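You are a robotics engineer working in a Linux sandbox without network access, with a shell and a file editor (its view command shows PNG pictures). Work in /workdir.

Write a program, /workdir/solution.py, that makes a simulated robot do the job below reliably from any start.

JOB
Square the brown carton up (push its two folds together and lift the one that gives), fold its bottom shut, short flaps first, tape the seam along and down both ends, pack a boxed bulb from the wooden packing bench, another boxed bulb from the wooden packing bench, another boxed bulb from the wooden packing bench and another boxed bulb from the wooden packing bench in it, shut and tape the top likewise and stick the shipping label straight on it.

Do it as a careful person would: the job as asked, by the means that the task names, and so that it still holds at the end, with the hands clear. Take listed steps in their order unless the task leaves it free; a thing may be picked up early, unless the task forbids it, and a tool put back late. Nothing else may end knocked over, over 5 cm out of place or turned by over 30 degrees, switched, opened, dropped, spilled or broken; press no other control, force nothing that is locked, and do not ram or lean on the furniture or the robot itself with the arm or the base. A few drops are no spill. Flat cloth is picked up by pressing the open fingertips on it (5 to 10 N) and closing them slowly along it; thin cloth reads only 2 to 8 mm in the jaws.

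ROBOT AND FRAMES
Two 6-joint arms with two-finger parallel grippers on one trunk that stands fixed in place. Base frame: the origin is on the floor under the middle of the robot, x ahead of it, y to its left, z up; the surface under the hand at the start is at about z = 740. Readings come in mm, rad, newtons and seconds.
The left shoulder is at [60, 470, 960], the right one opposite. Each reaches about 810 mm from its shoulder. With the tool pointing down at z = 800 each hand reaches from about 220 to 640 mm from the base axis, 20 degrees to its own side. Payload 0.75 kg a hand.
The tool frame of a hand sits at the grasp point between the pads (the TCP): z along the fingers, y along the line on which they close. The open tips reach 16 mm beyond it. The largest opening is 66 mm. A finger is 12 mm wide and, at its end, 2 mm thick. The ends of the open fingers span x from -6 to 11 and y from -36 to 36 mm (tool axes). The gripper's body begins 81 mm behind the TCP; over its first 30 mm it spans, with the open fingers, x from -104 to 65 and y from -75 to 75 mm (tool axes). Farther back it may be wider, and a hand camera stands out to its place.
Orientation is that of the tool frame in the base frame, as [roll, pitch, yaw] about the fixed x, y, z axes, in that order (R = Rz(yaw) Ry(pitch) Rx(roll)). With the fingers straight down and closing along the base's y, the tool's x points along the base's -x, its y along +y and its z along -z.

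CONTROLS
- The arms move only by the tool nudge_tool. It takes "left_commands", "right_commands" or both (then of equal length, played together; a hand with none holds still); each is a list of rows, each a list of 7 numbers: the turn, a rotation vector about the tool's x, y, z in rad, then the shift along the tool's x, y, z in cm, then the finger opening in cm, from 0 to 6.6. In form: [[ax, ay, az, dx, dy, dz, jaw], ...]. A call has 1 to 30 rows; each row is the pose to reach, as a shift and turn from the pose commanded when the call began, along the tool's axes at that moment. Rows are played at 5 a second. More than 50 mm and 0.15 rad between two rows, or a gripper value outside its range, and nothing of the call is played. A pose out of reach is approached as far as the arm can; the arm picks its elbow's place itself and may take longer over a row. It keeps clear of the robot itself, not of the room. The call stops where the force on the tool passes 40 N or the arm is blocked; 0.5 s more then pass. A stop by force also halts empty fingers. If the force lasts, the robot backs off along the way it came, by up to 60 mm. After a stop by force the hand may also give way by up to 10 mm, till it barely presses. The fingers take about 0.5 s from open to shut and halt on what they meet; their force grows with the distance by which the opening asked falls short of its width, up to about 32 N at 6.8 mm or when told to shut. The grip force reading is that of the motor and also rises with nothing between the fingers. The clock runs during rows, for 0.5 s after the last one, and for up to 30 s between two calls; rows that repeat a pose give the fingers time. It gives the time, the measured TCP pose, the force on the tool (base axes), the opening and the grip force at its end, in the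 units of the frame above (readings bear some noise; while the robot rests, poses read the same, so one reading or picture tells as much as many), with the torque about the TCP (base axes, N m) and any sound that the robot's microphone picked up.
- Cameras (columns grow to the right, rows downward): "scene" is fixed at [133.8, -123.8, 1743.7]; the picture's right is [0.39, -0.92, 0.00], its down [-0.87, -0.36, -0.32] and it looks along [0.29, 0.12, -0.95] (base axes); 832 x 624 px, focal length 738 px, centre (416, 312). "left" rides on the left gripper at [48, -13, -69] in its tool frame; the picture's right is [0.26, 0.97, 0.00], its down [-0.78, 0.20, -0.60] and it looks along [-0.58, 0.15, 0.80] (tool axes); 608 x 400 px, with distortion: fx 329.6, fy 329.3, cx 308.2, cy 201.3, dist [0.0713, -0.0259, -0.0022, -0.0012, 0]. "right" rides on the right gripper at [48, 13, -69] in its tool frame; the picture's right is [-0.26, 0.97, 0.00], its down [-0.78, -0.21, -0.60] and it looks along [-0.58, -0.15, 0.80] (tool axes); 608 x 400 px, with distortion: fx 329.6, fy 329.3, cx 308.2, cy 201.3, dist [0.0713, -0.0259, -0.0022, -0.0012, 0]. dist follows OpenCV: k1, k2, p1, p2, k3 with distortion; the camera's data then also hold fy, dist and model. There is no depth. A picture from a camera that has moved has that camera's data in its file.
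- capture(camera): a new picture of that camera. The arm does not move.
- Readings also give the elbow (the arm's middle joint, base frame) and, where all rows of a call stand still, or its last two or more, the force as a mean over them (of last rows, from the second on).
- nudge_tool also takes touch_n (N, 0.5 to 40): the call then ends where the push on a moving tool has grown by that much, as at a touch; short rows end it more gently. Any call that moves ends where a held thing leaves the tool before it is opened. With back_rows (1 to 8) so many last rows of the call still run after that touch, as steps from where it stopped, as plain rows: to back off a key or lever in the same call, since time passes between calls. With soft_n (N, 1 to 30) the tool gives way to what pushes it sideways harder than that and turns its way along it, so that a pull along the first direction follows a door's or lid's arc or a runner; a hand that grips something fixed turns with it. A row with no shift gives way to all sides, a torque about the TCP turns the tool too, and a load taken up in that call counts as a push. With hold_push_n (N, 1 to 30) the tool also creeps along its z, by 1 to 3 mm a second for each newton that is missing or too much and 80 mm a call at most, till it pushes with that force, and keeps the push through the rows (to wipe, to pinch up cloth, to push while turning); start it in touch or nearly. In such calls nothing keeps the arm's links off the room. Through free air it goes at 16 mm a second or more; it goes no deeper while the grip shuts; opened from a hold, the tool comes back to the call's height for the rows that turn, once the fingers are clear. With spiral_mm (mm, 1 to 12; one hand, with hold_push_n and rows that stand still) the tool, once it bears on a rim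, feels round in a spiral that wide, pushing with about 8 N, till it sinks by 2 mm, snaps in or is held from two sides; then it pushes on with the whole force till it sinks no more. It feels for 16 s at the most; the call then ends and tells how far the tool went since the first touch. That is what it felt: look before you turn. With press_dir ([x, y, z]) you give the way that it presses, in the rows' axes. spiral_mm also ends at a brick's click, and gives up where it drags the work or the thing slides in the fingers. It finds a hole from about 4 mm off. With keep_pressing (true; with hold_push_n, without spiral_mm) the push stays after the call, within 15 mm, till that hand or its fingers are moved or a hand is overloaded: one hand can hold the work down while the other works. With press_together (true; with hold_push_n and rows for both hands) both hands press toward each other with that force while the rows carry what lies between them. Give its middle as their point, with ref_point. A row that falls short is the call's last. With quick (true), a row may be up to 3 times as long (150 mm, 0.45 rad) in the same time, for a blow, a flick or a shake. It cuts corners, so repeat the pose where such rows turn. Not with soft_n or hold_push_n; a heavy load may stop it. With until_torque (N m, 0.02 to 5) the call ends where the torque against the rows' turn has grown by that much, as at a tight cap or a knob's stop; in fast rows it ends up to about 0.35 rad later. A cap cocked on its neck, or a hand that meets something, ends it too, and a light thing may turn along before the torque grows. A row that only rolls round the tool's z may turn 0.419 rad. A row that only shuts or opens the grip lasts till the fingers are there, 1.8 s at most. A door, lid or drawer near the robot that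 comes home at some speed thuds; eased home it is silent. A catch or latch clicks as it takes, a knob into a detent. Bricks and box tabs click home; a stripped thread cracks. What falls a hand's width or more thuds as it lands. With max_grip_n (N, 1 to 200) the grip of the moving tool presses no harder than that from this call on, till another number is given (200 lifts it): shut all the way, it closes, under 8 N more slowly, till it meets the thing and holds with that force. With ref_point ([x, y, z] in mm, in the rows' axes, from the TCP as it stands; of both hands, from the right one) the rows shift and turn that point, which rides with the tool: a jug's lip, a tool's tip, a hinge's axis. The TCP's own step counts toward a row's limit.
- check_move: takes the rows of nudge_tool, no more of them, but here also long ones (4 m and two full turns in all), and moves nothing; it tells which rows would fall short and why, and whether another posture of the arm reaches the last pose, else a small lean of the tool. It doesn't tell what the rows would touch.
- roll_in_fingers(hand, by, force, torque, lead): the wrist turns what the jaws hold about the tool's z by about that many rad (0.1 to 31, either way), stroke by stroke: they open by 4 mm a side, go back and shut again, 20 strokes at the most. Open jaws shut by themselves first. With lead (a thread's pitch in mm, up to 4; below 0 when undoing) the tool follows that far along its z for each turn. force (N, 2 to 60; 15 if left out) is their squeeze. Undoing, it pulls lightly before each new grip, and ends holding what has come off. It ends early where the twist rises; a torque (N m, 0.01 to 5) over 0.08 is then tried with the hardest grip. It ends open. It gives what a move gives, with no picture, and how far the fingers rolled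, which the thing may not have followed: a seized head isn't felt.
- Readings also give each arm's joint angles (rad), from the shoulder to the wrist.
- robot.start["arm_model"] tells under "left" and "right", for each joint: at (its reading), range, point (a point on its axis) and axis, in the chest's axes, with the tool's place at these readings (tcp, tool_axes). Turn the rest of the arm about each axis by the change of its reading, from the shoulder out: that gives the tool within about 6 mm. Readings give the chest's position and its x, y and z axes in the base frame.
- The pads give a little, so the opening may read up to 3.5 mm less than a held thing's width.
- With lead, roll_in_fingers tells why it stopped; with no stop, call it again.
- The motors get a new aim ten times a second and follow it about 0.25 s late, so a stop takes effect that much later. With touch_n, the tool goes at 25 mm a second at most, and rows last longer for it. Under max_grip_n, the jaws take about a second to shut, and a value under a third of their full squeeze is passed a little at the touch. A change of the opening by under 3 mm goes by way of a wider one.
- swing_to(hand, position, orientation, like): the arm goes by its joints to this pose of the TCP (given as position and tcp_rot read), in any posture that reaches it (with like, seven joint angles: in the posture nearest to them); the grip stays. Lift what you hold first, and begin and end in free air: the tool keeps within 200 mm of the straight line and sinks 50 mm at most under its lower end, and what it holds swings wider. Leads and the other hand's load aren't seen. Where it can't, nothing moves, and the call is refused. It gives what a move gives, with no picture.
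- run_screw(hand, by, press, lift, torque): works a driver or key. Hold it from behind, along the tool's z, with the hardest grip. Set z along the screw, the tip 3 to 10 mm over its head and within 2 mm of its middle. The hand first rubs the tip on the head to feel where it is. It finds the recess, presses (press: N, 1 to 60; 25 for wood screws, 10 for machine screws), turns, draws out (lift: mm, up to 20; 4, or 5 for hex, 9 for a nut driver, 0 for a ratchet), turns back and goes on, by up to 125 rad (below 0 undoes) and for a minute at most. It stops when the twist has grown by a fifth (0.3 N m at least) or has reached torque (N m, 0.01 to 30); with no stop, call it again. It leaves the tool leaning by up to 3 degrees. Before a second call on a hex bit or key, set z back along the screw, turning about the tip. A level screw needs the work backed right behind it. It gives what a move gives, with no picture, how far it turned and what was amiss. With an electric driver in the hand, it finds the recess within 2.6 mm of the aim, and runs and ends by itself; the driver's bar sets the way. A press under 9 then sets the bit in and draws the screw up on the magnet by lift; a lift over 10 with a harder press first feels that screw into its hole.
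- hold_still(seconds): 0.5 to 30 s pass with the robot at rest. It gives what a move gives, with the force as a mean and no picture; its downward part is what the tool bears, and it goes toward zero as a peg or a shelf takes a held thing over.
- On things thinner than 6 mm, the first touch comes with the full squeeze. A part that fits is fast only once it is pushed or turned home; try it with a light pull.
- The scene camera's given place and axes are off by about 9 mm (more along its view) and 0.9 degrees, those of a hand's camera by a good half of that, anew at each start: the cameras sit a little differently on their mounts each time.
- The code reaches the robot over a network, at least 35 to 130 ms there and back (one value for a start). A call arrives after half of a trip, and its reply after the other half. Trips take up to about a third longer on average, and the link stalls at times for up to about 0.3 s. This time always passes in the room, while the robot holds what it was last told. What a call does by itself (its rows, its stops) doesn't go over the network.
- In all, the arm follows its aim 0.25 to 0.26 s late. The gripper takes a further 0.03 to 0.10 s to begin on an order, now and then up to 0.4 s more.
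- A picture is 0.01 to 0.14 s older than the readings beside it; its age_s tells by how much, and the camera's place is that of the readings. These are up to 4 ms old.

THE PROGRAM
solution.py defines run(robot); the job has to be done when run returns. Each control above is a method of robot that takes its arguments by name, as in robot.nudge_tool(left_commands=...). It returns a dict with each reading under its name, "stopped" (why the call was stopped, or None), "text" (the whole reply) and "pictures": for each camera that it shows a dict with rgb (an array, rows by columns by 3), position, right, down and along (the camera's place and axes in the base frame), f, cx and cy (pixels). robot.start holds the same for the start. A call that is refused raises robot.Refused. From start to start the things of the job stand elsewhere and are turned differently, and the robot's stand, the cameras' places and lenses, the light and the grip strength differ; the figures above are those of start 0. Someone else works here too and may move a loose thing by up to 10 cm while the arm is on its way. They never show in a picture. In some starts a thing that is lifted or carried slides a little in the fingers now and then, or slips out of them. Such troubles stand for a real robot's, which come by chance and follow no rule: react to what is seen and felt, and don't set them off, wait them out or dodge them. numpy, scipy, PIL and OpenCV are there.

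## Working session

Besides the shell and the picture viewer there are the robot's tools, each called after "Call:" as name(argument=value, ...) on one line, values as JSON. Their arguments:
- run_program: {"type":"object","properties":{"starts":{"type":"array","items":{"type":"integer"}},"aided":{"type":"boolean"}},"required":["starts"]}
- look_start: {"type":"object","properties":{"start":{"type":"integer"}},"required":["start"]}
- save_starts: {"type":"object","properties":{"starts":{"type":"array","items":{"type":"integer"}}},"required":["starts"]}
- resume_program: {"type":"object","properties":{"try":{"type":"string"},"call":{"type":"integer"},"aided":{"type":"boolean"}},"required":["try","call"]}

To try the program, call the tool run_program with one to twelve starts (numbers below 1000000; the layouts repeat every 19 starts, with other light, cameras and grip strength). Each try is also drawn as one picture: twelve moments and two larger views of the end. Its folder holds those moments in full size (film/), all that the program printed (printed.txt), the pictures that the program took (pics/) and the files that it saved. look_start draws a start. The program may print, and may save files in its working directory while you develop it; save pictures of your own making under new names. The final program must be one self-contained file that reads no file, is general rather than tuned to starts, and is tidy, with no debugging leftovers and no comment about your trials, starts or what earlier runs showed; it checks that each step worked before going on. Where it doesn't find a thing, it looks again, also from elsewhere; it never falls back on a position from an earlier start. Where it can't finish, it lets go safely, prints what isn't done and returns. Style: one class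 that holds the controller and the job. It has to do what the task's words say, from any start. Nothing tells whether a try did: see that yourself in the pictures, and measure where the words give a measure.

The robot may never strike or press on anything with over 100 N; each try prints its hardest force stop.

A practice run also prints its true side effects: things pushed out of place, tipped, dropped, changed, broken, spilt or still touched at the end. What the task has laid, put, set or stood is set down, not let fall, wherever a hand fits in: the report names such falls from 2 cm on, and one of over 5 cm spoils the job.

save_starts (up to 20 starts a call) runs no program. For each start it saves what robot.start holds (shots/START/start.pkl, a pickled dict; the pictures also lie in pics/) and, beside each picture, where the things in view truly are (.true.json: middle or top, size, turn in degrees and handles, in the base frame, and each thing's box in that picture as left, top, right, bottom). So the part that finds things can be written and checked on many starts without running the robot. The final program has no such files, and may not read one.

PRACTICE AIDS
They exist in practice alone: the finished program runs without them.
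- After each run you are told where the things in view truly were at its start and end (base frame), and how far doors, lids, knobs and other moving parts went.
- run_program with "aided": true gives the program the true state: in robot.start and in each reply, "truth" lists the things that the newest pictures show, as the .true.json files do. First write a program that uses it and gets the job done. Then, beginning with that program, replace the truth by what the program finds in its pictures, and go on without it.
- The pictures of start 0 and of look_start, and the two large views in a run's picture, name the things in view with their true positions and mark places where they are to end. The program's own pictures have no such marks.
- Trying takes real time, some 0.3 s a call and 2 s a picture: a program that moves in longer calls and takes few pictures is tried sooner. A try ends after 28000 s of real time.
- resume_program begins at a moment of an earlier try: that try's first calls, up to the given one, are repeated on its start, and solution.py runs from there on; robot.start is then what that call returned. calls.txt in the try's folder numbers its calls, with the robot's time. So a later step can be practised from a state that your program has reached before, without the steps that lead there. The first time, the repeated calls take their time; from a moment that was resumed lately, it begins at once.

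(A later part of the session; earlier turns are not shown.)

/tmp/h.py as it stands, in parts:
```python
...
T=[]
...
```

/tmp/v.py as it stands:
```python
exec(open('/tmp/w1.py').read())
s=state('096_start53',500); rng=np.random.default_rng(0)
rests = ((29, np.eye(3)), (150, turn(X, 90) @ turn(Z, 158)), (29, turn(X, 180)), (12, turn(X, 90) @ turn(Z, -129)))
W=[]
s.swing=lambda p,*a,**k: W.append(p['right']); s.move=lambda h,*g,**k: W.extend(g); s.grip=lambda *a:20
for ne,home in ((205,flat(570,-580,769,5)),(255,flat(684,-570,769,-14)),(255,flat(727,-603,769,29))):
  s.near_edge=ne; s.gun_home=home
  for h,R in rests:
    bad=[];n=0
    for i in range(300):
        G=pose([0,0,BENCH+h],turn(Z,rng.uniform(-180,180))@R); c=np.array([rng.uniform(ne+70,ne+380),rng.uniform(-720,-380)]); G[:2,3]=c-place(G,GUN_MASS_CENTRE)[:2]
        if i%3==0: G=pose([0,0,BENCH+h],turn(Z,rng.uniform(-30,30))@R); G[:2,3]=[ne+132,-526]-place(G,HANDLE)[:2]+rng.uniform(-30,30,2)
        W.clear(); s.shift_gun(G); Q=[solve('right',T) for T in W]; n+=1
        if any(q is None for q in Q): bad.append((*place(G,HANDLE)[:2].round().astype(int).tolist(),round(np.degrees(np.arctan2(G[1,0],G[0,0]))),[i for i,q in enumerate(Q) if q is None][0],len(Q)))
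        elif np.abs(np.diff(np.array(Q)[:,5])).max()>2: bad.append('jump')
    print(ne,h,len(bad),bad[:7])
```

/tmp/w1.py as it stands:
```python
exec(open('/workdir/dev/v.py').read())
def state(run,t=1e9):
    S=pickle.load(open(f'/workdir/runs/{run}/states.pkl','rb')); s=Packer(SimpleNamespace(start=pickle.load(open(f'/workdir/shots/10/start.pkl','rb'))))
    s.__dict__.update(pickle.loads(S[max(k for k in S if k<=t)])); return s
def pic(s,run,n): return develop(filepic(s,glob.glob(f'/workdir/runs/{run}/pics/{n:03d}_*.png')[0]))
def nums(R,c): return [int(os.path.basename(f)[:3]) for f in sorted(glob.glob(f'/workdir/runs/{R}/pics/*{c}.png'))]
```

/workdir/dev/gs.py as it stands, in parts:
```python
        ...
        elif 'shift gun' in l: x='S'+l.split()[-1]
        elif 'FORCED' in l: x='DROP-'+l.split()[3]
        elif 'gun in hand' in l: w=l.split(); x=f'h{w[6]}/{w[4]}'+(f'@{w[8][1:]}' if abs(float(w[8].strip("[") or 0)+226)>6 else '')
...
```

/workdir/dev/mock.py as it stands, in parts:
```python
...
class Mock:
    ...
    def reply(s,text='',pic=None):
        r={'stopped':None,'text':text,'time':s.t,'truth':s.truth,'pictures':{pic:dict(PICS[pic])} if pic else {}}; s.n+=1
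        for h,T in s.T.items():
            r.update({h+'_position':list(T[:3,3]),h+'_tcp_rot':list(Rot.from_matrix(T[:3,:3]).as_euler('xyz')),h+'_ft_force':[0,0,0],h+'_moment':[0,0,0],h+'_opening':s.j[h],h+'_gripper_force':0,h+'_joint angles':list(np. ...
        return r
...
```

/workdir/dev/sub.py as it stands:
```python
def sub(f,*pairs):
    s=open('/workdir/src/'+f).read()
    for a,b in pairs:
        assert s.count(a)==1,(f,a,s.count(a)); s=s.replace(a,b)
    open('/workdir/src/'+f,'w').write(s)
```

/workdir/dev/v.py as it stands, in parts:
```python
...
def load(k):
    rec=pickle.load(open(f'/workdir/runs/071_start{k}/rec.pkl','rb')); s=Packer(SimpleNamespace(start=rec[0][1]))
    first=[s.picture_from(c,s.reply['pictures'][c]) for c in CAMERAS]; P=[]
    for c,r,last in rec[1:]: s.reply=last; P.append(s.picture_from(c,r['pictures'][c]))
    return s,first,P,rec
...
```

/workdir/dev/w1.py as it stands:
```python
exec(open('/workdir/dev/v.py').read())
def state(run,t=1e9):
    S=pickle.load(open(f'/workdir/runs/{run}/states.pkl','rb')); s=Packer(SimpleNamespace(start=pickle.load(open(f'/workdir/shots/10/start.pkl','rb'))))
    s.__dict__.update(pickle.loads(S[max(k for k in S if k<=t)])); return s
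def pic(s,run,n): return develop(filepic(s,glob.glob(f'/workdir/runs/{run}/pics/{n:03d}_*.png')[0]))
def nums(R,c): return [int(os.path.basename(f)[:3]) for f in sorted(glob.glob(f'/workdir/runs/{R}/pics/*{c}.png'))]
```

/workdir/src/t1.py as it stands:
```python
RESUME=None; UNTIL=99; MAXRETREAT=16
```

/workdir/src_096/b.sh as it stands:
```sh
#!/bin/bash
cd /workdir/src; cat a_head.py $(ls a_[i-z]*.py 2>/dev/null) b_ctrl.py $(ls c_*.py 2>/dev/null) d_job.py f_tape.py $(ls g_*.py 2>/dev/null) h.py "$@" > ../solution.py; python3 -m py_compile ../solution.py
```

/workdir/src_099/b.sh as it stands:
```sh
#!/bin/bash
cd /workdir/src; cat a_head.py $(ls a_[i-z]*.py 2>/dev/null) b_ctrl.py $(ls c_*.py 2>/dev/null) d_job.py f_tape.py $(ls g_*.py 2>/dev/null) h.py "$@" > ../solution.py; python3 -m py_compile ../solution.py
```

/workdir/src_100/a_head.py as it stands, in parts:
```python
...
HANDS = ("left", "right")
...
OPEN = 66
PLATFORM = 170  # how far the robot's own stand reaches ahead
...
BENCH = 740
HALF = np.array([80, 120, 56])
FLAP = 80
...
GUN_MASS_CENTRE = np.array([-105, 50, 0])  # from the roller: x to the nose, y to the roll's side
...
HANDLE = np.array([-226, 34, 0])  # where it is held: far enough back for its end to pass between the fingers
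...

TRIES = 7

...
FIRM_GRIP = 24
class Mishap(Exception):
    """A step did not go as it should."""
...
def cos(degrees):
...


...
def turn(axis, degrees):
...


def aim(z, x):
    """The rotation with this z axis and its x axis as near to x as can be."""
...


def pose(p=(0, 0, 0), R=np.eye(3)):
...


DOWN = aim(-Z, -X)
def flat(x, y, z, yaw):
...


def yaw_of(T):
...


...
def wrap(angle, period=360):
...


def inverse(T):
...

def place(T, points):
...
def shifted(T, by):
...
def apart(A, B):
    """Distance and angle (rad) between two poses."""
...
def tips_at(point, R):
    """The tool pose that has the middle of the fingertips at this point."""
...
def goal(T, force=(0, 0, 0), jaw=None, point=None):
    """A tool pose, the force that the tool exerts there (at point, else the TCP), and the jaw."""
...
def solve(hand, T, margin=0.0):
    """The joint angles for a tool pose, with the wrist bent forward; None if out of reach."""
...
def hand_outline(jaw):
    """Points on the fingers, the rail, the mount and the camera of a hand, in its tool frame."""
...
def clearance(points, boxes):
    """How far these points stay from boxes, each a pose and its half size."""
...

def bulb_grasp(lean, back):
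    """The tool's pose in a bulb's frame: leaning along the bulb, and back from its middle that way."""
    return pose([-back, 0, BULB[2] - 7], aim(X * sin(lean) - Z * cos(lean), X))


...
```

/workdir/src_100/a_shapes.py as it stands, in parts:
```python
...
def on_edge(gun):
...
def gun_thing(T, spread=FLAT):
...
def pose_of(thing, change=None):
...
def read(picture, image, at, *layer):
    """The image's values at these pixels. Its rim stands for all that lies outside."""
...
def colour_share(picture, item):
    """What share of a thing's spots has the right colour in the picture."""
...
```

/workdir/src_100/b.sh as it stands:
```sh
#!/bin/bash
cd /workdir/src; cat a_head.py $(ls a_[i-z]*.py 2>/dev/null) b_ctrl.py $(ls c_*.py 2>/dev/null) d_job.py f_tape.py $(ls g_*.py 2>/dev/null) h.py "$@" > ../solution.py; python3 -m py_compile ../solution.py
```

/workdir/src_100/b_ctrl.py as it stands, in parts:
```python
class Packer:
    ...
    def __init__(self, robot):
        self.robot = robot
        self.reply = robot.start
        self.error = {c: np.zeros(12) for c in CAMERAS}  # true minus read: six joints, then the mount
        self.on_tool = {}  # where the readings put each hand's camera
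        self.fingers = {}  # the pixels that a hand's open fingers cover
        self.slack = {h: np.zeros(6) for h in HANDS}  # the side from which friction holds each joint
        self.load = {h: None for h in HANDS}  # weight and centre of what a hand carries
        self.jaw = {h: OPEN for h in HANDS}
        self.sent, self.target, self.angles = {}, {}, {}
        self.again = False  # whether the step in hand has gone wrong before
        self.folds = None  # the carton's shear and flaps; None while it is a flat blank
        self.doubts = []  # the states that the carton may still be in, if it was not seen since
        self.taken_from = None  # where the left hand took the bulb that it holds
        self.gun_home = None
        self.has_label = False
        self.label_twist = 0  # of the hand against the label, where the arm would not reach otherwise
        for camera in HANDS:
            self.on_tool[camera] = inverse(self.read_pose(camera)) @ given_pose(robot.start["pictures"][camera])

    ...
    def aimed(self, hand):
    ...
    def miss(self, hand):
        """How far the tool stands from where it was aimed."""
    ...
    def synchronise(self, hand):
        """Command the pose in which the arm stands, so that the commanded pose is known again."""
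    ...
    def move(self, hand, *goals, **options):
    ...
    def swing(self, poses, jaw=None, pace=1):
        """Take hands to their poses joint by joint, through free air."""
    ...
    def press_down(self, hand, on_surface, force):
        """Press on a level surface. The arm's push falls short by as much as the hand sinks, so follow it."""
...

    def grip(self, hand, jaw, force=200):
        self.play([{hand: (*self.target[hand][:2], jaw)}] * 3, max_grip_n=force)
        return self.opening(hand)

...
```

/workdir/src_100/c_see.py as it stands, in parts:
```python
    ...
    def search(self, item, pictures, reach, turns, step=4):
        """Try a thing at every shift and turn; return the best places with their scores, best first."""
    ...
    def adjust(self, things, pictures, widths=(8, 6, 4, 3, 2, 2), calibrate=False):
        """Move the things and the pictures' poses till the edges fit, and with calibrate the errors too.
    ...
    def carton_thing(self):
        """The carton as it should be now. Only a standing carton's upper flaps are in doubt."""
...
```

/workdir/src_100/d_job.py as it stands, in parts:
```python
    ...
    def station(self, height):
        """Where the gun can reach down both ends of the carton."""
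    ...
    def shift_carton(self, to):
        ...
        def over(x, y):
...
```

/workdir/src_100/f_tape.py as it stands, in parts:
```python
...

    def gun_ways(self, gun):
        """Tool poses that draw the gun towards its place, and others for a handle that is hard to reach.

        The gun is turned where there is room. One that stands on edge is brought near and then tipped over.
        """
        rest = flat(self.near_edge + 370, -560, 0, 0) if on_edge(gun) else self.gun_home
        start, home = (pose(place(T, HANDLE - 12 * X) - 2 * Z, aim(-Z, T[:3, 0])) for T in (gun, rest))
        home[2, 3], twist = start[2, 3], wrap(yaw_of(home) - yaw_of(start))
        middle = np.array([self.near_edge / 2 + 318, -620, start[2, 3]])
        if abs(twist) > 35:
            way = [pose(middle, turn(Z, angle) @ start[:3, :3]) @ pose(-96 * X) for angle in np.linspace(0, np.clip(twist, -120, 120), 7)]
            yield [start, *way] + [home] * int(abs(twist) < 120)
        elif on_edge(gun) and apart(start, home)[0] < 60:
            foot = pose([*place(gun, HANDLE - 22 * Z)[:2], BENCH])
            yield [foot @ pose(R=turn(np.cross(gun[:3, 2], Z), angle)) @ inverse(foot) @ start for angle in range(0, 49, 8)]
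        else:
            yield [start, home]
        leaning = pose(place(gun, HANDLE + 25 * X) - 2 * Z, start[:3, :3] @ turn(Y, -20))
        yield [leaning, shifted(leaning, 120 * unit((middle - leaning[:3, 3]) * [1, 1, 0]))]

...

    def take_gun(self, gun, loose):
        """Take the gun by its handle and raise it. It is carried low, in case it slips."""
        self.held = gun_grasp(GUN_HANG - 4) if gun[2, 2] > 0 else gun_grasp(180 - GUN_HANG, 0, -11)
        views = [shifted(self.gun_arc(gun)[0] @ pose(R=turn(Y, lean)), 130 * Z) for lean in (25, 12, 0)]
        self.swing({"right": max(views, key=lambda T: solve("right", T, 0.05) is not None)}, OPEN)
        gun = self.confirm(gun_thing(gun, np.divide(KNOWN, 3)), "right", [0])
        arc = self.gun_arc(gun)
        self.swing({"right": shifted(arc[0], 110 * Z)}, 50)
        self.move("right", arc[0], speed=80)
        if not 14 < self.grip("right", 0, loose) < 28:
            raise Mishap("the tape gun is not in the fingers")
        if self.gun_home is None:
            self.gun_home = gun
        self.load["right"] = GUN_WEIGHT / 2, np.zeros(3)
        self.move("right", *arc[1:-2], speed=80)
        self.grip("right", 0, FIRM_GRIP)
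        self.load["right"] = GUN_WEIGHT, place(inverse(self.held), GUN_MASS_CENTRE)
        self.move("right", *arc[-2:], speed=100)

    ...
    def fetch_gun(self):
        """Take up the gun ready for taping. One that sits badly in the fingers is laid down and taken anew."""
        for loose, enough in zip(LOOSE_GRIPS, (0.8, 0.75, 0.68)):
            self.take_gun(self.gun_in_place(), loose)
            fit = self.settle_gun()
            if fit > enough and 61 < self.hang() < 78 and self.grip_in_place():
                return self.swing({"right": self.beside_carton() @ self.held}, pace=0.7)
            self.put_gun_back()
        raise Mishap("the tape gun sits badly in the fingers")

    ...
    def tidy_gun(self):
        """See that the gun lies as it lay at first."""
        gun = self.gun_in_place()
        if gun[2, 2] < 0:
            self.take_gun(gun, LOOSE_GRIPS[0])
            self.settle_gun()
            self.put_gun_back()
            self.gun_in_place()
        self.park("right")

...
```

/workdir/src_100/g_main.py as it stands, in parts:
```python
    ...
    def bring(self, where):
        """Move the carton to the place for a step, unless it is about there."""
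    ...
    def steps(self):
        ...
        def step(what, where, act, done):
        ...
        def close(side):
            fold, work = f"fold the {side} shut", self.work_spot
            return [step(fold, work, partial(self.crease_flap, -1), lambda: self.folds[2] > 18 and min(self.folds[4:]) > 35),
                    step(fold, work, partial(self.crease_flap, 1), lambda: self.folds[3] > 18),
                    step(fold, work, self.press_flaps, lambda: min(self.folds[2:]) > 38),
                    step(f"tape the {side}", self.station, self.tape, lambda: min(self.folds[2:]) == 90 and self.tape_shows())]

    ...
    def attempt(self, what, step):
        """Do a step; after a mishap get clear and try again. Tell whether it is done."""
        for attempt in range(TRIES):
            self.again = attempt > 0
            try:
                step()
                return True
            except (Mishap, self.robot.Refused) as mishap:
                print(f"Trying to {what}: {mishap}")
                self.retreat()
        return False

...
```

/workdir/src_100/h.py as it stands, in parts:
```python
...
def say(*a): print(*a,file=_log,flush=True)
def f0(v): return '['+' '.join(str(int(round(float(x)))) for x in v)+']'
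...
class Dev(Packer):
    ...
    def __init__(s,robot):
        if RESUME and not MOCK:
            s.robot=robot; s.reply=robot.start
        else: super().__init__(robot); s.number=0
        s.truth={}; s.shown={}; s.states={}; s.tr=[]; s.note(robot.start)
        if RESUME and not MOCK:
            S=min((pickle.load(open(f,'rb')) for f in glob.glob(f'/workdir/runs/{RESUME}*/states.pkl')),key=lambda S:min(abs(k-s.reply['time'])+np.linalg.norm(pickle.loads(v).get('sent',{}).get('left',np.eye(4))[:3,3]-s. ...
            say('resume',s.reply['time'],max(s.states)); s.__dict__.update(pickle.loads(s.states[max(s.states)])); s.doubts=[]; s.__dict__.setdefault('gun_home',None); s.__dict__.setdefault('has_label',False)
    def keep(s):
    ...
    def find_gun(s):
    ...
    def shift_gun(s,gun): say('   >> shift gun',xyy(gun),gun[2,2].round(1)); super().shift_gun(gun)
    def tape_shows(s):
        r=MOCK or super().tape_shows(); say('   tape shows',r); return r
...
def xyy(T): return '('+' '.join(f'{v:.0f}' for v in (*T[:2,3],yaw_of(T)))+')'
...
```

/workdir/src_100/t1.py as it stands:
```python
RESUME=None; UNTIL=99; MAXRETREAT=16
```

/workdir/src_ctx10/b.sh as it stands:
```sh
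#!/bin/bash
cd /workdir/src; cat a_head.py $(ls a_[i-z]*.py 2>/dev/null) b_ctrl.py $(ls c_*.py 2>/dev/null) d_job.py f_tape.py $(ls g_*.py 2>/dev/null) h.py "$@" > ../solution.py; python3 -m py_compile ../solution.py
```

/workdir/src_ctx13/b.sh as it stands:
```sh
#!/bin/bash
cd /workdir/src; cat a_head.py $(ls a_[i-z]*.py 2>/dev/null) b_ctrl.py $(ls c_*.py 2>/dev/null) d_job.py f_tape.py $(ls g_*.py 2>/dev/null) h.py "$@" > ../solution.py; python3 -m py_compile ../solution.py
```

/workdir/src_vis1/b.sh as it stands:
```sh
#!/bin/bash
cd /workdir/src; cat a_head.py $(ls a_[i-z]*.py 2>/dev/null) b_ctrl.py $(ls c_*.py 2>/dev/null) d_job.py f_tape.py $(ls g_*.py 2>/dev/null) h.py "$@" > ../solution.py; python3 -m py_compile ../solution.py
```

View /tmp/m.png

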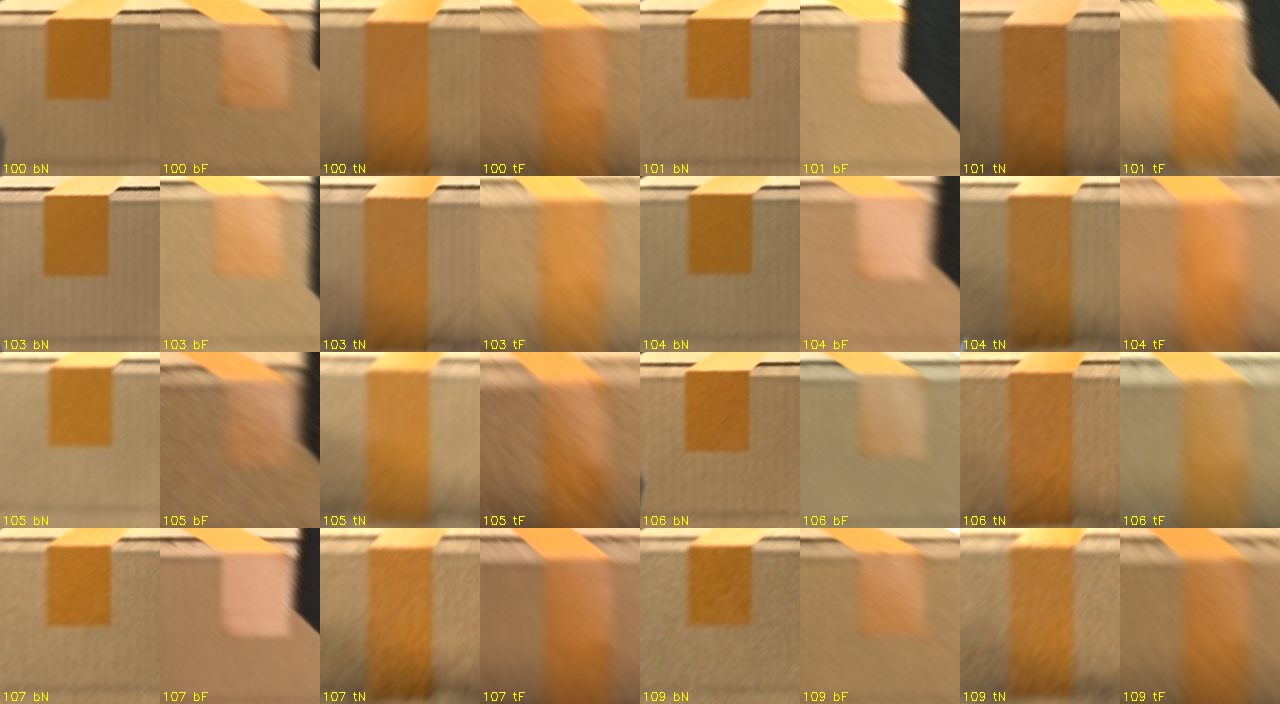

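```bash
cd /workdir/src; python3 - <<'E'
exec(open('/workdir/dev/sub.py').read())
s=open('f_tape.py').read()
a=s.index("    def gun_ways(self, gun):"); b=s.index("    def take_gun(self, gun, loose):")
new='''    def clear_spot(self):
        """Where there is room on the bench to turn the lying gun."""
        return np.array([self.near_edge / 2 + 318, -620, BENCH])

    def handle_way(self, gun):
        """Tool poses that draw the gun by its handle towards its place, turning it where there is room.

        One that stands on edge is brought near and then tipped over.
        """
        rest = flat(self.near_edge + 370, -560, 0, 0) if on_edge(gun) else self.gun_home
        start, home = (pose(place(T, HANDLE - 12 * X) - 2 * Z, aim(-Z, T[:3, 0])) for T in (gun, rest))
        home[2, 3], twist = start[2, 3], wrap(yaw_of(home) - yaw_of(start))
        if abs(twist) > 35:
            way = [pose([*self.clear_spot()[:2], start[2, 3]], turn(Z, angle) @ start[:3, :3]) @ pose(-96 * X)
                   for angle in np.linspace(0, np.clip(twist, -120, 120), 7)]
            return [start, *way] + [home] * int(abs(twist) < 120)
        if on_edge(gun) and apart(start, home)[0] < 60:
            foot = pose([*place(gun, HANDLE - 22 * Z)[:2], BENCH])
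            return [foot @ pose(R=turn(np.cross(gun[:3, 2], Z), angle)) @ inverse(foot) @ start for angle in range(0, 49, 8)]
        return [start, home]

    def push_gun(self, gun):
        """With shut fingertips on its roll, drag a lying gun into the clear, or push a standing one over."""
        centre = place(gun, GUN_MASS_CENTRE)
        if on_edge(gun):
            aside = gun[:3, 2] * np.sign(gun[:3, 2] @ (self.clear_spot() - centre))
            spots = [[*(centre + along * aside)[:2], BENCH + 82] for along in (-65, 35)]
        else:
            spots = [[*spot[:2], BENCH + 55] for spot in (centre, self.clear_spot())]
        lean = np.interp(spots[0][0], [230, 330, 520, 650], [20, 0, 0, -28])
        way = easiest([tips_at(spot, turn(Y, lean) @ DOWN) for spot in spots], range(0, 360, 20))
        if way is None:
            raise Mishap("the tape gun is out of reach")
        self.swing({"right": way[0]}, 0)
        self.move("right", shifted(way[1], 10 * Z), speed=60, touch_n=20)
        if not on_edge(gun):
            self.press_down("right", lambda up, force: goal(shifted(way[1], up * Z), -force * Z), 12)
        pushed = shifted(self.aimed("right"), np.subtract(*spots[::-1]))
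        self.move("right", (pushed, *self.target["right"][1:]), speed=60)
        self.move("right", *way[-2:], speed=60)

    def shift_gun(self, gun):
        """Draw the gun over the bench by its handle; push it instead where that cannot be done or has just failed."""
        way = easiest(self.handle_way(gun), (0, 180))
        if way is None or self.handle_missed:
            self.handle_missed = False
            return self.push_gun(gun)
        self.handle_missed = True
        self.swing({"right": way[0]}, 58)
        self.move("right", way[1], speed=60, touch_n=20)
        if not 14 < self.grip("right", 0, FIRM_GRIP) < 36:
            raise Mishap("the tape gun is not in the fingers")
        self.move("right", *way[2:-2], speed=70, spin=0.35)
        self.handle_missed = False
        self.grip("right", 50)
        self.move("right", *way[-2:], speed=60)

    def gun_in_place(self):
        """Find the gun, and bring it to its place if it has fallen. The carton is moved aside where it hinders."""
        if self.again > 2:
            self.bring(self.work_spot)
        for attempt in range(9):
            gun = self.find_gun()
            if self.gun_home is None:
                return gun
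            off = np.linalg.norm((gun - self.gun_home)[:2] @ [-142, 51 * (gun[2, 2] > 0), 0, 1])
            if abs(gun[2, 2]) > 0.97 and off < 45 + 50 * (gun[2, 2] < 0) and gun[:3, 0] @ self.gun_home[:3, 0] > cos(22):
                return gun
            if attempt == 0 and clearance(place(gun, [GUN_MASS_CENTRE, HANDLE]), [(self.carton, HALF + FLAP * Z)]) < 125:
                self.bring(self.work_spot)
            else:
                self.shift_gun(gun)
        raise Mishap("the tape gun does not stay in its place")

'''
open('f_tape.py','w').write(s[:a]+new+s[b:])
sub('f_tape.py',('''            self.take_gun(self.gun_in_place(), loose)
''','''            gun = self.gun_in_place()
            self.bring(self.station)
            self.doubts = [self.carton_thing()]
            self.take_gun(gun, loose)
'''))
sub('g_main.py',('step(f"tape the {side}", self.station, self.tape,','step(f"tape the {side}", None, self.tape,'),
 ('''        for attempt in range(TRIES):
            self.again = attempt > 0
''','''        for self.again in range(TRIES):
'''))
sub('a_head.py',('''def bulb_grasp(lean, back):''','''def easiest(way, twists):
    """A way for the right tool with its approach and its leave, twisted to strain the wrist least.

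    None if the arm cannot go it clear of the robot's stand.
    """
    def strain(way):
        clear = min(place(T, hand_outline(58))[:, 0].min() for T in way) > PLATFORM
        return max(abs(q[5]) if clear and q is not None else np.inf for q in (solve("right", T, 0.07) for T in way))

    way = [shifted(way[0], 105 * Z), *way, *[shifted(way[-1] @ pose(-50 * Z), up * Z) for up in (10, 75)]]
    way = min(([T @ pose(R=turn(Z, twist)) for T in way] for twist in twists), key=strain)
    return way if strain(way) < np.inf else None


def bulb_grasp(lean, back):'''),('TRIES = 7','TRIES = 8'))
sub('b_ctrl.py',('self.again = False  # whether the step in hand has gone wrong before','self.again = 0  # how often the step in hand has gone wrong'),
 ('''        self.gun_home = None
''','''        self.gun_home = None
        self.handle_missed = False  # whether the last try to shift the gun by its handle failed
'''))
sub('h.py',("s.__dict__.setdefault('gun_home',None);","s.__dict__.setdefault('gun_home',None); s.handle_missed=False;"),
("    def tape_shows(s):","    def push_gun(s,gun): say('   >> push gun',xyy(gun),gun[2,2].round(1)); super().push_gun(gun); say('     pushed',f0(s.miss('right')))\n    def shift_carton(s,to): say('   >> shift carton',xyy(to)); super().shift_carton(to)\n    def tape_shows(s):"))
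sub('../dev/gs.py',("        elif 'FORCED' in l","        elif 'push gun' in l: x='PUSH'\n        elif 'shift carton' in l: x='C'+l.split()[-1][:-1]\n        elif 'FORCED' in l"))
E
./b.sh t1.py; cat > /tmp/r1.py <<'E'
exec(open('/tmp/w1.py').read())
import collections
for R in ('100_start102','100_start108'):
    s=state(R); print(R,s.near_edge,xyy(s.gun_home) if 'xyy' in globals() else '')
    rests = ((29, np.eye(3)), (150, turn(X, 90) @ turn(Z, 158)), (29, turn(X, 180)), (12, turn(X, 90) @ turn(Z, -129)))
    rng=np.random.default_rng(0)
    for k,(h,Rr) in enumerate(rests):
        c=collections.Counter(); bad=[]
        for i in range(250):
            yaw=rng.uniform(0,360); G=pose([0,0,BENCH+h],turn(Z,yaw)@Rr)
            com=np.array([rng.uniform(s.near_edge+15,s.near_edge+470),rng.uniform(-780,-300)])
            G[:2,3]+=com-place(G,GUN_MASS_CENTRE)[:2]
            if easiest(s.handle_way(G),(0,180)) is not None: c['h']+=1; continue
            class Stop(Exception): pass
            def sw(*a,**k): raise Stop
            s.swing=sw
            try: s.push_gun(G)
            except Stop: c['p']+=1
            except Mishap: c['x']+=1; bad.append(np.r_[com,yaw].round().astype(int).tolist())
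        print(k,dict(c),bad[:7])
E
python3 /tmp/r1.py; ../dev/call.sh 100_start102 11; grep -n "^[0-9]* 72[0-9]\.\|^[0-9]* 73[0-9]\." ../runs/100_start108/calls.txt | head -20
```

```text
100_start102 205.5940161902982 [ 630.6 -589.1   -2.1]
0 {'h': 185, 'p': 65} []
1 {'h': 175, 'p': 62, 'x': 13} [[226, -334, 127], [572, -773, 65], [233, -617, 216], [227, -383, 137], [638, -709, 27], [230, -667, 277], [646, -750, 222]]
2 {'h': 185, 'p': 65} []
3 {'h': 179, 'p': 60, 'x': 11} [[257, -509, 114], [252, -347, 261], [654, -711, 221], [643, -760, 11], [238, -708, 112], [230, -540, 122], [224, -571, 256]]
326 682.9 s hold_still
336:336 721.1 s nudge_tool
337:337 721.9 s swing_to
338:338 722.7 s swing_to
339:339 723.9 s nudge_tool
340:340 724.7 s nudge_tool
341:341 725.5 s swing_to
342:342 726.7 s nudge_tool
343:343 728.0 s nudge_tool
344:344 733.0 s nudge_tool
345:345 736.6 s nudge_tool
346:346 737.7 s hold_still
347:347 737.8 s capture
348:348 738.0 s capture
349:349 738.2 s captureTraceback (most recent call last):
  File "/tmp/r1.py", line 4, in <module>
    s=state(R); print(R,s.near_edge,xyy(s.gun_home) if 'xyy' in globals() else '')
                                    ~~~^^^^^^^^^^^^
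  File "<string>", line 9, in xyy
TypeError: 'NoneType' object is not subscriptable
```

```bash
cd /workdir/src; cat > t3.py <<'E'
UNTIL=11; MAXRETREAT=6
def run(robot):
    global RESUME
    RESUME='100_start102' if robot.start['time']<700 else '100_start108'
    s=Dev(robot)
    if RESUME.endswith('8'):
        s.gun_home=flat(684,-570,769,-13); s.carton=s.station(136); s.synchronise('left'); s.synchronise('right'); s.doubts=[s.carton_thing()]; s.jaw={h:OPEN for h in HANDS}
    try: s.run()
    except Exception as e: say('ABORT',repr(e)); say(traceback.format_exc()[-900:])
E
./b.sh t3.py
```

```text
(no output)
```

Call:
resume_program(try="100_start102", call=326)

```text
start 102: the program ran to its end; ended at 944 s after 102 calls; force stops 5, the hardest at 48 N; side effects: tape gun is still touched; picture: runs/101_start102/film.png
truly, at the start (base frame, mm): brown carton middle [390.0, -126.0, 742.0], turned -103.0 degrees; boxed bulb middle [315.0, 192.0, 764.0], turned -4.0 degrees; brown carton inside top [342.0, -116.0, 823.0], turned -103.0 degrees; boxed bulb middle [428.0, 75.0, 764.0], turned -78.0 degrees; boxed bulb middle [317.0, 74.0, 764.0], turned -12.0 degrees; boxed bulb middle [434.0, 202.0, 764.0], turned 3.0 degrees; shipping label middle [562.0, 112.0, 815.0], turned -93.0 degrees; brown carton left bottom flap middle [309.0, -67.0, 748.0], turned to 0.0 degrees (shut 90.0, open 0.0); brown carton front bottom flap middle [296.0, -105.0, 742.0], turned to 0.0 degrees (shut 90.0, open 0.0); brown carton left wall middle [399.0, -87.0, 748.0], turned to 2.0 degrees (shut 90.0, open 0.0); brown carton back bottom flap middle [261.0, -261.0, 751.0], turned to 0.0 degrees (shut 90.0, open 0.0); brown carton back wall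 middle [355.0, -282.0, 751.0], turned to 178.0 degrees (shut 90.0, open 0.0); brown carton left top flap middle [489.0, -108.0, 748.0], turned to 0.0 degrees (shut 90.0, open 0.0); brown carton front top flap middle [484.0, -148.0, 742.0], turned to 0.0 degrees (shut 90.0, open 0.0); brown carton back top flap middle [449.0, -304.0, 751.0], turned to 0.0 degrees (shut 90.0, open 0.0); carton leaflet middle [647.0, -188.0, 873.0], turned -90.0 degrees
truly, at the end (base frame, mm): brown carton middle [297.0, 15.0, 876.0], turned -90.0 degrees; boxed bulb middle [273.0, 343.0, 764.0], turned 91.0 degrees; brown carton inside top [379.0, 16.0, 926.0], turned -90.0 degrees; boxed bulb middle [346.0, 344.0, 764.0], turned 91.0 degrees; boxed bulb middle [418.0, 342.0, 764.0], turned -89.0 degrees; boxed bulb middle [492.0, 347.0, 764.0], turned 91.0 degrees; shipping label middle [562.0, 112.0, 815.0], turned -93.0 degrees; red tape gun middle [266.0, -438.0, 766.0], turned 37.0 degrees; brown carton right top flap middle [380.0, -106.0, 784.0], turned to 0.0 degrees (shut 90.0, open 0.0); brown carton left wall middle [379.0, 137.0, 876.0], turned to 89.9 degrees (shut 90.0, open 0.0); brown carton right wall middle [380.0, -106.0, 876.0], turned to 89.9 degrees (shut 90.0, open 0.0); brown carton left bottom flap middle [379.0, 97.0, 928.0], turned to 89.7 degrees (shut 90.0, open 0.0); brown carton left top flap middle [379.0, 137.0, 784.0], turned to -0.0 degrees (shut 90.0, open 0.0); brown carton right bottom flap middle [380.0, -66.0, 928.0], turned to 89.7 degrees (shut 90.0, open 0.0); carton leaflet middle [647.0, -188.0, 873.0], turned -90.0 degrees; brown carton front bottom flap middle [338.0, 15.0, 932.0], turned to 90.0 degrees (shut 90.0, open 0.0)
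truly, parts that move: brown carton left bottom flap turns from 90 (shut) to 0 (open) degrees: 0 at the start, 0 to 96.1 on the way, 89.7 at the end; brown carton front bottom flap turns from 90 (shut) to 0 (open) degrees: 0 at the start, 0 to 90.3 on the way, 90 at the end; brown carton left wall turns from 90 (shut) to 0 (open) degrees: 2 at the start, 2 to 132.2 on the way, 89.9 at the end; brown carton back bottom flap turns from 90 (shut) to 0 (open) degrees: 0 at the start, 0 to 90.3 on the way, 89.9 at the end; brown carton back wall turns from 90 (shut) to 0 (open) degrees: 178 at the start, 47.8 to 178 on the way, 90.1 at the end; brown carton left top flap turns from 90 (shut) to 0 (open) degrees: 0 at the start, 0 to 0 on the way, -0 at the end; brown carton front top flap turns from 90 (shut) to 0 (open) degrees: 0 at the start, -2 to 6.2 on the way, 0.7 at the end; brown carton back top flap turns from 90 (shut) to 0 (open) degrees: 0 at the start, -4.3 to 4.5 on the way, 0.3 at the end
Trying to put the tape gun back: the arm was stopped
Trying to put the tape gun back: the arm was stopped
Trying to put the tape gun back: the arm was stopped
Trying to put the tape gun back: the arm was stopped
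Trying to put the tape gun back: the arm was stopped
```

```bash
cd /workdir; cat runs/101*/log.txt | cut -c1-200 | head -40
```

```text
resume 682.9 682.9
== 11 put the tape gun back 682.9
   gun (335 -301 -140) 
   >> shift carton (378 15 -0)
   hover likeliest:1991 87 [0 0] far 87 [0 0]
   locate carton (374 13 -0) z 876 d [-4 -2] [0 0 90 90 90 90] fit 0.78 1254
   locate carton (410 -110 88) z 876 d [44 96] [0 0 90 90 90 90] fit 0.42 1110
   gun (335 -302 -140) 
   >> shift gun (335 -302 -140) -1.0
   >> push gun (335 -302 -140) -1.0
t766.9 press_down:660 r [289 -409 817] e[-1 -1 6] F[-2 -1 5] j0.0
   STOP stopped in row 3 (right hand): the force on the tool passed its limit at 48 N (the readings are from after the stop); the commanded pose is now the measured one
RETREAT <run_path>.Mishap: the arm was stopped ['gun_in_place:1441', 'shift_gun:2012', 'shift_gun:1416', 'push_gun:2013', 'push_gun:1406', 'press_down:1947', 'press_down:660', 'move:2018', 'move:639',
   gun (337 -303 -140) 
   >> shift gun (337 -303 -140) -1.0
   >> push gun (337 -303 -140) -1.0
t813.2 press_down:660 r [290 -410 817] e[-1 -1 6] F[-1 -1 3] j0.0
   STOP stopped in row 4 (right hand): the force on the tool passed its limit at 45 N (the readings are from after the stop); the commanded pose is now the measured one
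RETREAT <run_path>.Mishap: the arm was stopped ['gun_in_place:1441', 'shift_gun:2012', 'shift_gun:1416', 'push_gun:2013', 'push_gun:1406', 'press_down:1947', 'press_down:660', 'move:2018', 'move:639',
   gun (338 -303 -140) 
   >> shift gun (338 -303 -140) -1.0
   >> push gun (338 -303 -140) -1.0
t856.8 press_down:660 r [290 -409 817] e[-2 0 6] F[-1 0 2] j0.0
   STOP stopped in row 4 (right hand): the force on the tool passed its limit at 42 N (the readings are from after the stop); the commanded pose is now the measured one
RETREAT <run_path>.Mishap: the arm was stopped ['gun_in_place:1441', 'shift_gun:2012', 'shift_gun:1416', 'push_gun:2013', 'push_gun:1406', 'press_down:1947', 'press_down:660', 'move:2018', 'move:639',
   gun (340 -304 -141) 
   >> shift gun (340 -304 -141) -1.0
   >> push gun (340 -304 -141) -1.0
t899.5 press_down:660 r [291 -410 817] e[-2 0 6] F[-1 0 1] j0.0
   STOP stopped in row 4 (right hand): the force on the tool passed its limit at 48 N (the readings are from after the stop); the commanded pose is now the measured one
RETREAT <run_path>.Mishap: the arm was stopped ['gun_in_place:1441', 'shift_gun:2012', 'shift_gun:1416', 'push_gun:2013', 'push_gun:1406', 'press_down:1947', 'press_down:660', 'move:2018', 'move:639',
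   gun (343 -306 -141) 
   >> shift gun (343 -306 -141) -1.0
   >> push gun (343 -306 -141) -1.0
t943.5 press_down:660 r [292 -412 817] e[-1 -1 6] F[-2 -1 2] j0.0
   STOP stopped in row 4 (right hand): the force on the tool passed its limit at 41 N (the readings are from after the stop); the commanded pose is now the measured one
RETREAT <run_path>.Mishap: the arm was stopped ['gun_in_place:1441', 'shift_gun:2012', 'shift_gun:1416', 'push_gun:2013', 'push_gun:1406', 'press_down:1947', 'press_down:660', 'move:2018', 'move:639',
ABORT SystemError('too many retreats')
.play(steps, **options)
           ~~~~~~~~~^^^^^^^^^^^^^^^^^^
```

```bash
cd /workdir/src; python3 - <<'E'
exec(open('/workdir/dev/sub.py').read())
sub('f_tape.py',('''        self.move("right", shifted(way[1], 10 * Z), speed=60, touch_n=20)
        if not on_edge(gun):
            self.press_down("right", lambda up, force: goal(shifted(way[1], up * Z), -force * Z), 12)
        pushed = shifted(self.aimed("right"), np.subtract(*spots[::-1]))
        self.move("right", (pushed, *self.target["right"][1:]), speed=60)
        self.move("right", *way[-2:], speed=60)
''','''        self.move("right", shifted(way[1], 16 * Z), speed=60, touch_n=20)
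        if on_edge(gun):
            self.move("right", *way[1:-2], speed=60)
        else:
            self.move("right", goal(shifted(way[2], (16 - self.feel_down("right", 24)) * Z), -14 * Z), speed=60)
        self.move("right", *way[-2:], speed=60)
'''))
sub('b_ctrl.py',('''    def grip(self, hand''','''    def feel_down(self, hand, most):
        """Lower a hand in small steps till it stays behind on something; tell how far down that is."""
        start, free = self.aimed(hand), self.miss(hand)[2]
        for down in np.arange(1.5, most, 1.5):
            self.move(hand, shifted(start, -down * Z), speed=25)
            if self.miss(hand)[2] > free + 1.8:
                return down - self.miss(hand)[2]
        raise Mishap("nothing is under the fingers")

    def grip(self, hand'''))
sub('h.py',("    def shift_carton(s,to)","    def feel_down(s,h,m): f=s.miss(h)[2]; r=super().feel_down(h,m); say('     felt',round(f,1),round(r,1),'F',f0(s.reply[h+'_ft_force'])); return r\n    def shift_carton(s,to)"))
E
sed -i 's/MAXRETREAT=6/MAXRETREAT=1/' t3.py; ./b.sh t3.py
```

```text
(no output)
```

Call:
resume_program(try="100_start102", call=326)

```text
start 102: the program ran to its end; ended at 842 s after 62 calls; force stops 0; side effects: none; picture: runs/102_start102/film.png
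truly, at the start (base frame, mm): brown carton middle [390.0, -126.0, 742.0], turned -103.0 degrees; boxed bulb middle [315.0, 192.0, 764.0], turned -4.0 degrees; brown carton inside top [342.0, -116.0, 823.0], turned -103.0 degrees; boxed bulb middle [428.0, 75.0, 764.0], turned -78.0 degrees; boxed bulb middle [317.0, 74.0, 764.0], turned -12.0 degrees; boxed bulb middle [434.0, 202.0, 764.0], turned 3.0 degrees; shipping label middle [562.0, 112.0, 815.0], turned -93.0 degrees; brown carton left bottom flap middle [309.0, -67.0, 748.0], turned to 0.0 degrees (shut 90.0, open 0.0); brown carton front bottom flap middle [296.0, -105.0, 742.0], turned to 0.0 degrees (shut 90.0, open 0.0); brown carton left wall middle [399.0, -87.0, 748.0], turned to 2.0 degrees (shut 90.0, open 0.0); brown carton back bottom flap middle [261.0, -261.0, 751.0], turned to 0.0 degrees (shut 90.0, open 0.0); brown carton back wall middle [355.0, -282.0, 751.0], turned to 178.0 degrees (shut 90.0, open 0.0); brown carton left top flap middle [489.0, -108.0, 748.0], turned to 0.0 degrees (shut 90.0, open 0.0); brown carton front top flap middle [484.0, -148.0, 742.0], turned to 0.0 degrees (shut 90.0, open 0.0); brown carton back top flap middle [449.0, -304.0, 751.0], turned to 0.0 degrees (shut 90.0, open 0.0); carton leaflet middle [647.0, -188.0, 873.0], turned -90.0 degrees
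truly, at the end (base frame, mm): brown carton middle [297.0, 15.0, 876.0], turned -90.0 degrees; boxed bulb middle [273.0, 343.0, 764.0], turned 91.0 degrees; brown carton inside top [378.0, 15.0, 926.0], turned -90.0 degrees; boxed bulb middle [346.0, 344.0, 764.0], turned 91.0 degrees; boxed bulb middle [418.0, 342.0, 764.0], turned -89.0 degrees; boxed bulb middle [492.0, 347.0, 764.0], turned 91.0 degrees; shipping label middle [562.0, 112.0, 815.0], turned -93.0 degrees; red tape gun middle [497.0, -563.0, 767.0], turned -1.0 degrees; brown carton left wall middle [378.0, 137.0, 876.0], turned to 89.9 degrees (shut 90.0, open 0.0); brown carton left bottom flap middle [378.0, 96.0, 928.0], turned to 89.7 degrees (shut 90.0, open 0.0); brown carton front bottom flap middle [337.0, 15.0, 932.0], turned to 90.0 degrees (shut 90.0, open 0.0); brown carton left top flap middle [378.0, 137.0, 784.0], turned to -0.0 degrees (shut 90.0, open 0.0); brown carton back bottom flap middle [420.0, 15.0, 932.0], turned to 89.9 degrees (shut 90.0, open 0.0); brown carton back wall middle [460.0, 15.0, 876.0], turned to 90.1 degrees (shut 90.0, open 0.0); clear fuse cover middle [365.0, -930.0, 760.0], turned 0.0 degrees; brown carton right bottom flap middle [379.0, -66.0, 928.0], turned to 89.7 degrees (shut 90.0, open 0.0)
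truly, parts that move: brown carton left bottom flap turns from 90 (shut) to 0 (open) degrees: 0 at the start, 0 to 89.9 on the way, 89.7 at the end; brown carton front bottom flap turns from 90 (shut) to 0 (open) degrees: 0 at the start, 0 to 90.1 on the way, 90 at the end; brown carton left wall turns from 90 (shut) to 0 (open) degrees: 2 at the start, 2 to 89.9 on the way, 89.9 at the end; brown carton back bottom flap turns from 90 (shut) to 0 (open) degrees: 0 at the start, 0 to 90.1 on the way, 89.9 at the end; brown carton back wall turns from 90 (shut) to 0 (open) degrees: 178 at the start, 90.1 to 178 on the way, 90.1 at the end; brown carton left top flap turns from 90 (shut) to 0 (open) degrees: 0 at the start, 0 to 0 on the way, -0 at the end; brown carton front top flap turns from 90 (shut) to 0 (open) degrees: 0 at the start, 0 to 0.7 on the way, 0.7 at the end; brown carton back top flap turns from 90 (shut) to 0 (open) degrees: 0 at the start, 0 to 0 on the way, 0 at the end
Trying to put the tape gun back: the arm was stopped
```

```bash
cd /workdir; cat runs/102*/log.txt | cut -c1-200 | head -40
```

```text
resume 682.9 682.9
== 11 put the tape gun back 682.9
   gun (335 -302 -140) 
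   >> shift carton (378 15 -0)
   hover likeliest:2000 87 [0 0] far 87 [0 0]
   locate carton (373 14 -0) z 876 d [-5 -1] [0 0 90 90 90 90] fit 0.79 1253
   locate carton (410 -111 88) z 876 d [43 95] [0 0 90 90 90 90] fit 0.42 1101
   gun (335 -302 -140) 
   >> shift gun (335 -302 -140) -1.0
   >> push gun (335 -302 -140) -1.0
     felt -1.0 10.6 F [-2 -1 19]
     pushed [0 0 -2]
   gun (442 -651 -154) 
   >> shift gun (442 -651 -154) 0.0
   grip right 23.4 17.6
   gun (586 -504 177) 
   >> shift gun (586 -504 177) -1.0
   grip right 21.9 19.6
   gun (588 -543 -93) 
   >> shift gun (588 -543 -93) -0.0
t841.6 shift_gun:1428 r [385 -550 757] e[-2 -1 5] F[0 1 5] j57.6
   STOP stopped in row 9 (right hand): the force on the tool changed by as much as was asked; the commanded pose now lies on the row's line, as far along as the tool go
RETREAT <run_path>.Mishap: the arm was stopped ['gun_in_place:1450', 'shift_gun:2021', 'shift_gun:1428', 'move:2028', 'move:639', 'follow:636', 'play:1940', 'play:613']
ABORT SystemError('too many retreats')
.play(steps, **options)
           ~~~~~~~~~^^^^^^^^^^^^^^^^^^
  File "solution.py", line 1940, in play
    return super().play(steps,**kw)
           ~~~~~~~~~~~~^^^^^^^^^^^^
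  File "solution.py", line 613, in play
    raise Mishap("the arm was stopped")
<run_path>.Mishap: the arm was stopped

During handling of the above exception, another exception occurred:

Traceback (most recent call last):
  File "solution.py", line 2080, in run
    try: s.run()
         ~~~~~^^
  File "solution.py", line 2059, in run
```

```bash
cd /workdir; ls runs/102_start102/pics/*.png | xargs -n1 basename | tr '\n' ' '; cat > /tmp/g1.py <<'E'
exec(open('/tmp/w1.py').read())
import time
R=sys.argv[1]; s=state(R)
rests = ((29, np.eye(3)), (150, turn(X, 90) @ turn(Z, 158)), (29, turn(X, 180)), (12, turn(X, 90) @ turn(Z, -129)))
for n in map(int,sys.argv[2:]):
    p=pic(s,R,n); o=[]; t=time.time()
    for h,Rr in rests:
        g=gun_thing(pose([450,-530,BENCH+h],Rr)); sc,g.guess=s.search(g,[p],(320,290),range(0,360,4),5)[0]; s.adjust([g],[copy(p)])
        o.append(f'{sc:.0f} f{g.fit:.2f} n{g.count:.0f} c{colour_share(p,g):.2f} {xyy(pose_of(g))}')
    print(n,' | '.join(o),round(time.time()-t))
E
python3 dev/m.py 102_start102 3 0.7 - right
```

```text
375_right.png 378_right.png 381_scene.png 389_left.png 390_right.png 391_scene.png 394_right.png 397_right.png 413_right.png 424_right.png 433_right.png (1275, 840)
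```

View /tmp/m.png

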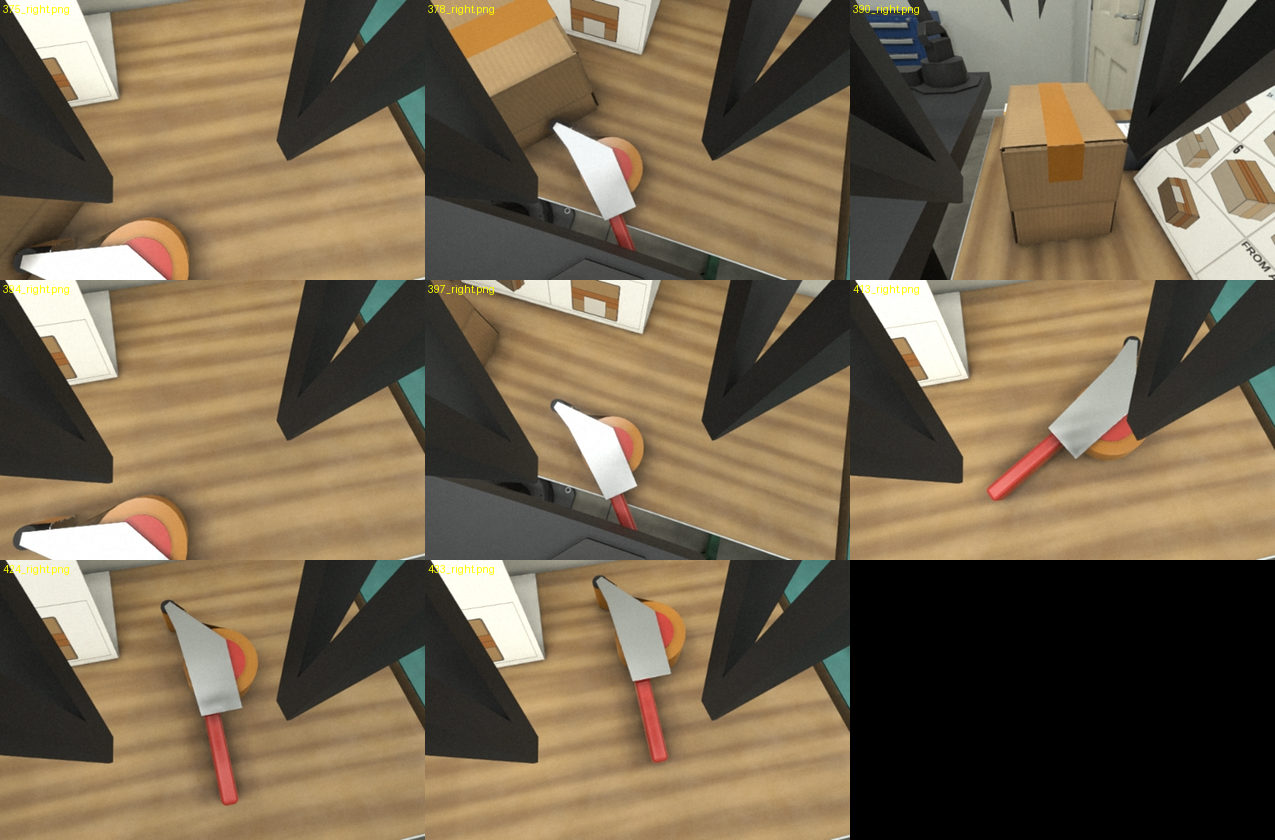

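```bash
cd /workdir; nproc; python3 /tmp/g1.py 102_start102 413 424 433 397; cat > /tmp/g2.py <<'E'
exec(open('/tmp/w1.py').read())
import re
from multiprocessing import Pool
rests = ((29, np.eye(3)), (150, turn(X, 90) @ turn(Z, 158)), (29, turn(X, 180)), (12, turn(X, 90) @ turn(Z, -129)))
def job(R):
    s=state(R); out=[]
    for n in nums(R,'right'):
        if n<60: continue
        f=glob.glob(f'/workdir/runs/{R}/pics/{n:03d}_right.json')[0]; J=json.load(open(f)); 
        if np.linalg.norm(np.array(J['position'])-[320,-500,1100])>25: continue
        p=pic(s,R,n); o=[]
        for h,Rr in rests:
            g=gun_thing(pose([450,-530,BENCH+h],Rr)); sc,g.guess=s.search(g,[p],(320,290),range(0,360,4),5)[0]; s.adjust([g],[copy(p)])
            o.append((sc,g.fit,g.count,colour_share(p,g)))
        out.append((R,n,o))
    return out
import json
if __name__=='__main__':
    Rs=[os.path.basename(d) for d in sorted(glob.glob('/workdir/runs/099_start*'))]+['100_start106','100_start109','100_start108']
    with Pool(8) as P: res=sum(P.map(job,Rs,1),[])
    pickle.dump(res,open('/tmp/g2.pkl','wb')); print(len(res))
E
cat runs/102_start102/pics/433_right.json | cut -c1-300; (OMP_NUM_THREADS=1 timeout 560 python3 /tmp/g2.py > /tmp/g2.out 2>&1 &)
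```

```text
2
413 9 f0.43 n94 c0.82 [ 267.5 -247.9  123.2] | 15 f0.65 n103 c0.75 [ 441.9 -650.7 -154.4] | 25 f0.76 n96 c1.00 [ 511.  -665.5  117. ] | 8 f0.82 n39 c0.00 [ 375.3 -487.6 -157.1] 7
424 14 f0.43 n97 c0.67 [ 129.4 -492.7 -179.5] | 14 f0.60 n107 c0.44 [ 550.6 -529.2  -87.8] | 31 f0.74 n109 c1.00 [ 586.  -504.3  176.7] | 8 f0.90 n20 c0.00 [ 561.6 -294.2  128.2] 7
433 11 f0.38 n167 c0.32 [ 575.3 -685.6  -35.9] | 15 f0.68 n107 c0.75 [ 587.8 -543.4  -92.9] | 34 f0.79 n116 c1.00 [ 635.2 -522.9  176.6] | 9 f0.26 n82 c0.50 [ 588.6 -629.5   60.4] 8
397 10 f0.39 n153 c0.24 [ 396.2 -469.2    4.2] | 11 f0.42 n86 c0.38 [ 133.9 -579.   128.8] | 25 f0.78 n108 c0.84 [ 335.4 -302.4 -140.3] | 8 f0.33 n92 c0.00 [ 657.  -358.4  101.7] 8
{"position": [323.8, -499.0, 1096.8], "right": [0.1709, 0.9852, -0.0118], "down": [0.9143, -0.1541, 0.3747], "along": [0.3673, -0.0748, -0.9271], "f": 329.6, "cx": 308.2, "cy": 201.3, "fy": 329.3, "dist": [0.0713, -0.0259, -0.0022, -0.0012, 0], "model": "radial", "age_s": 0.027}
```

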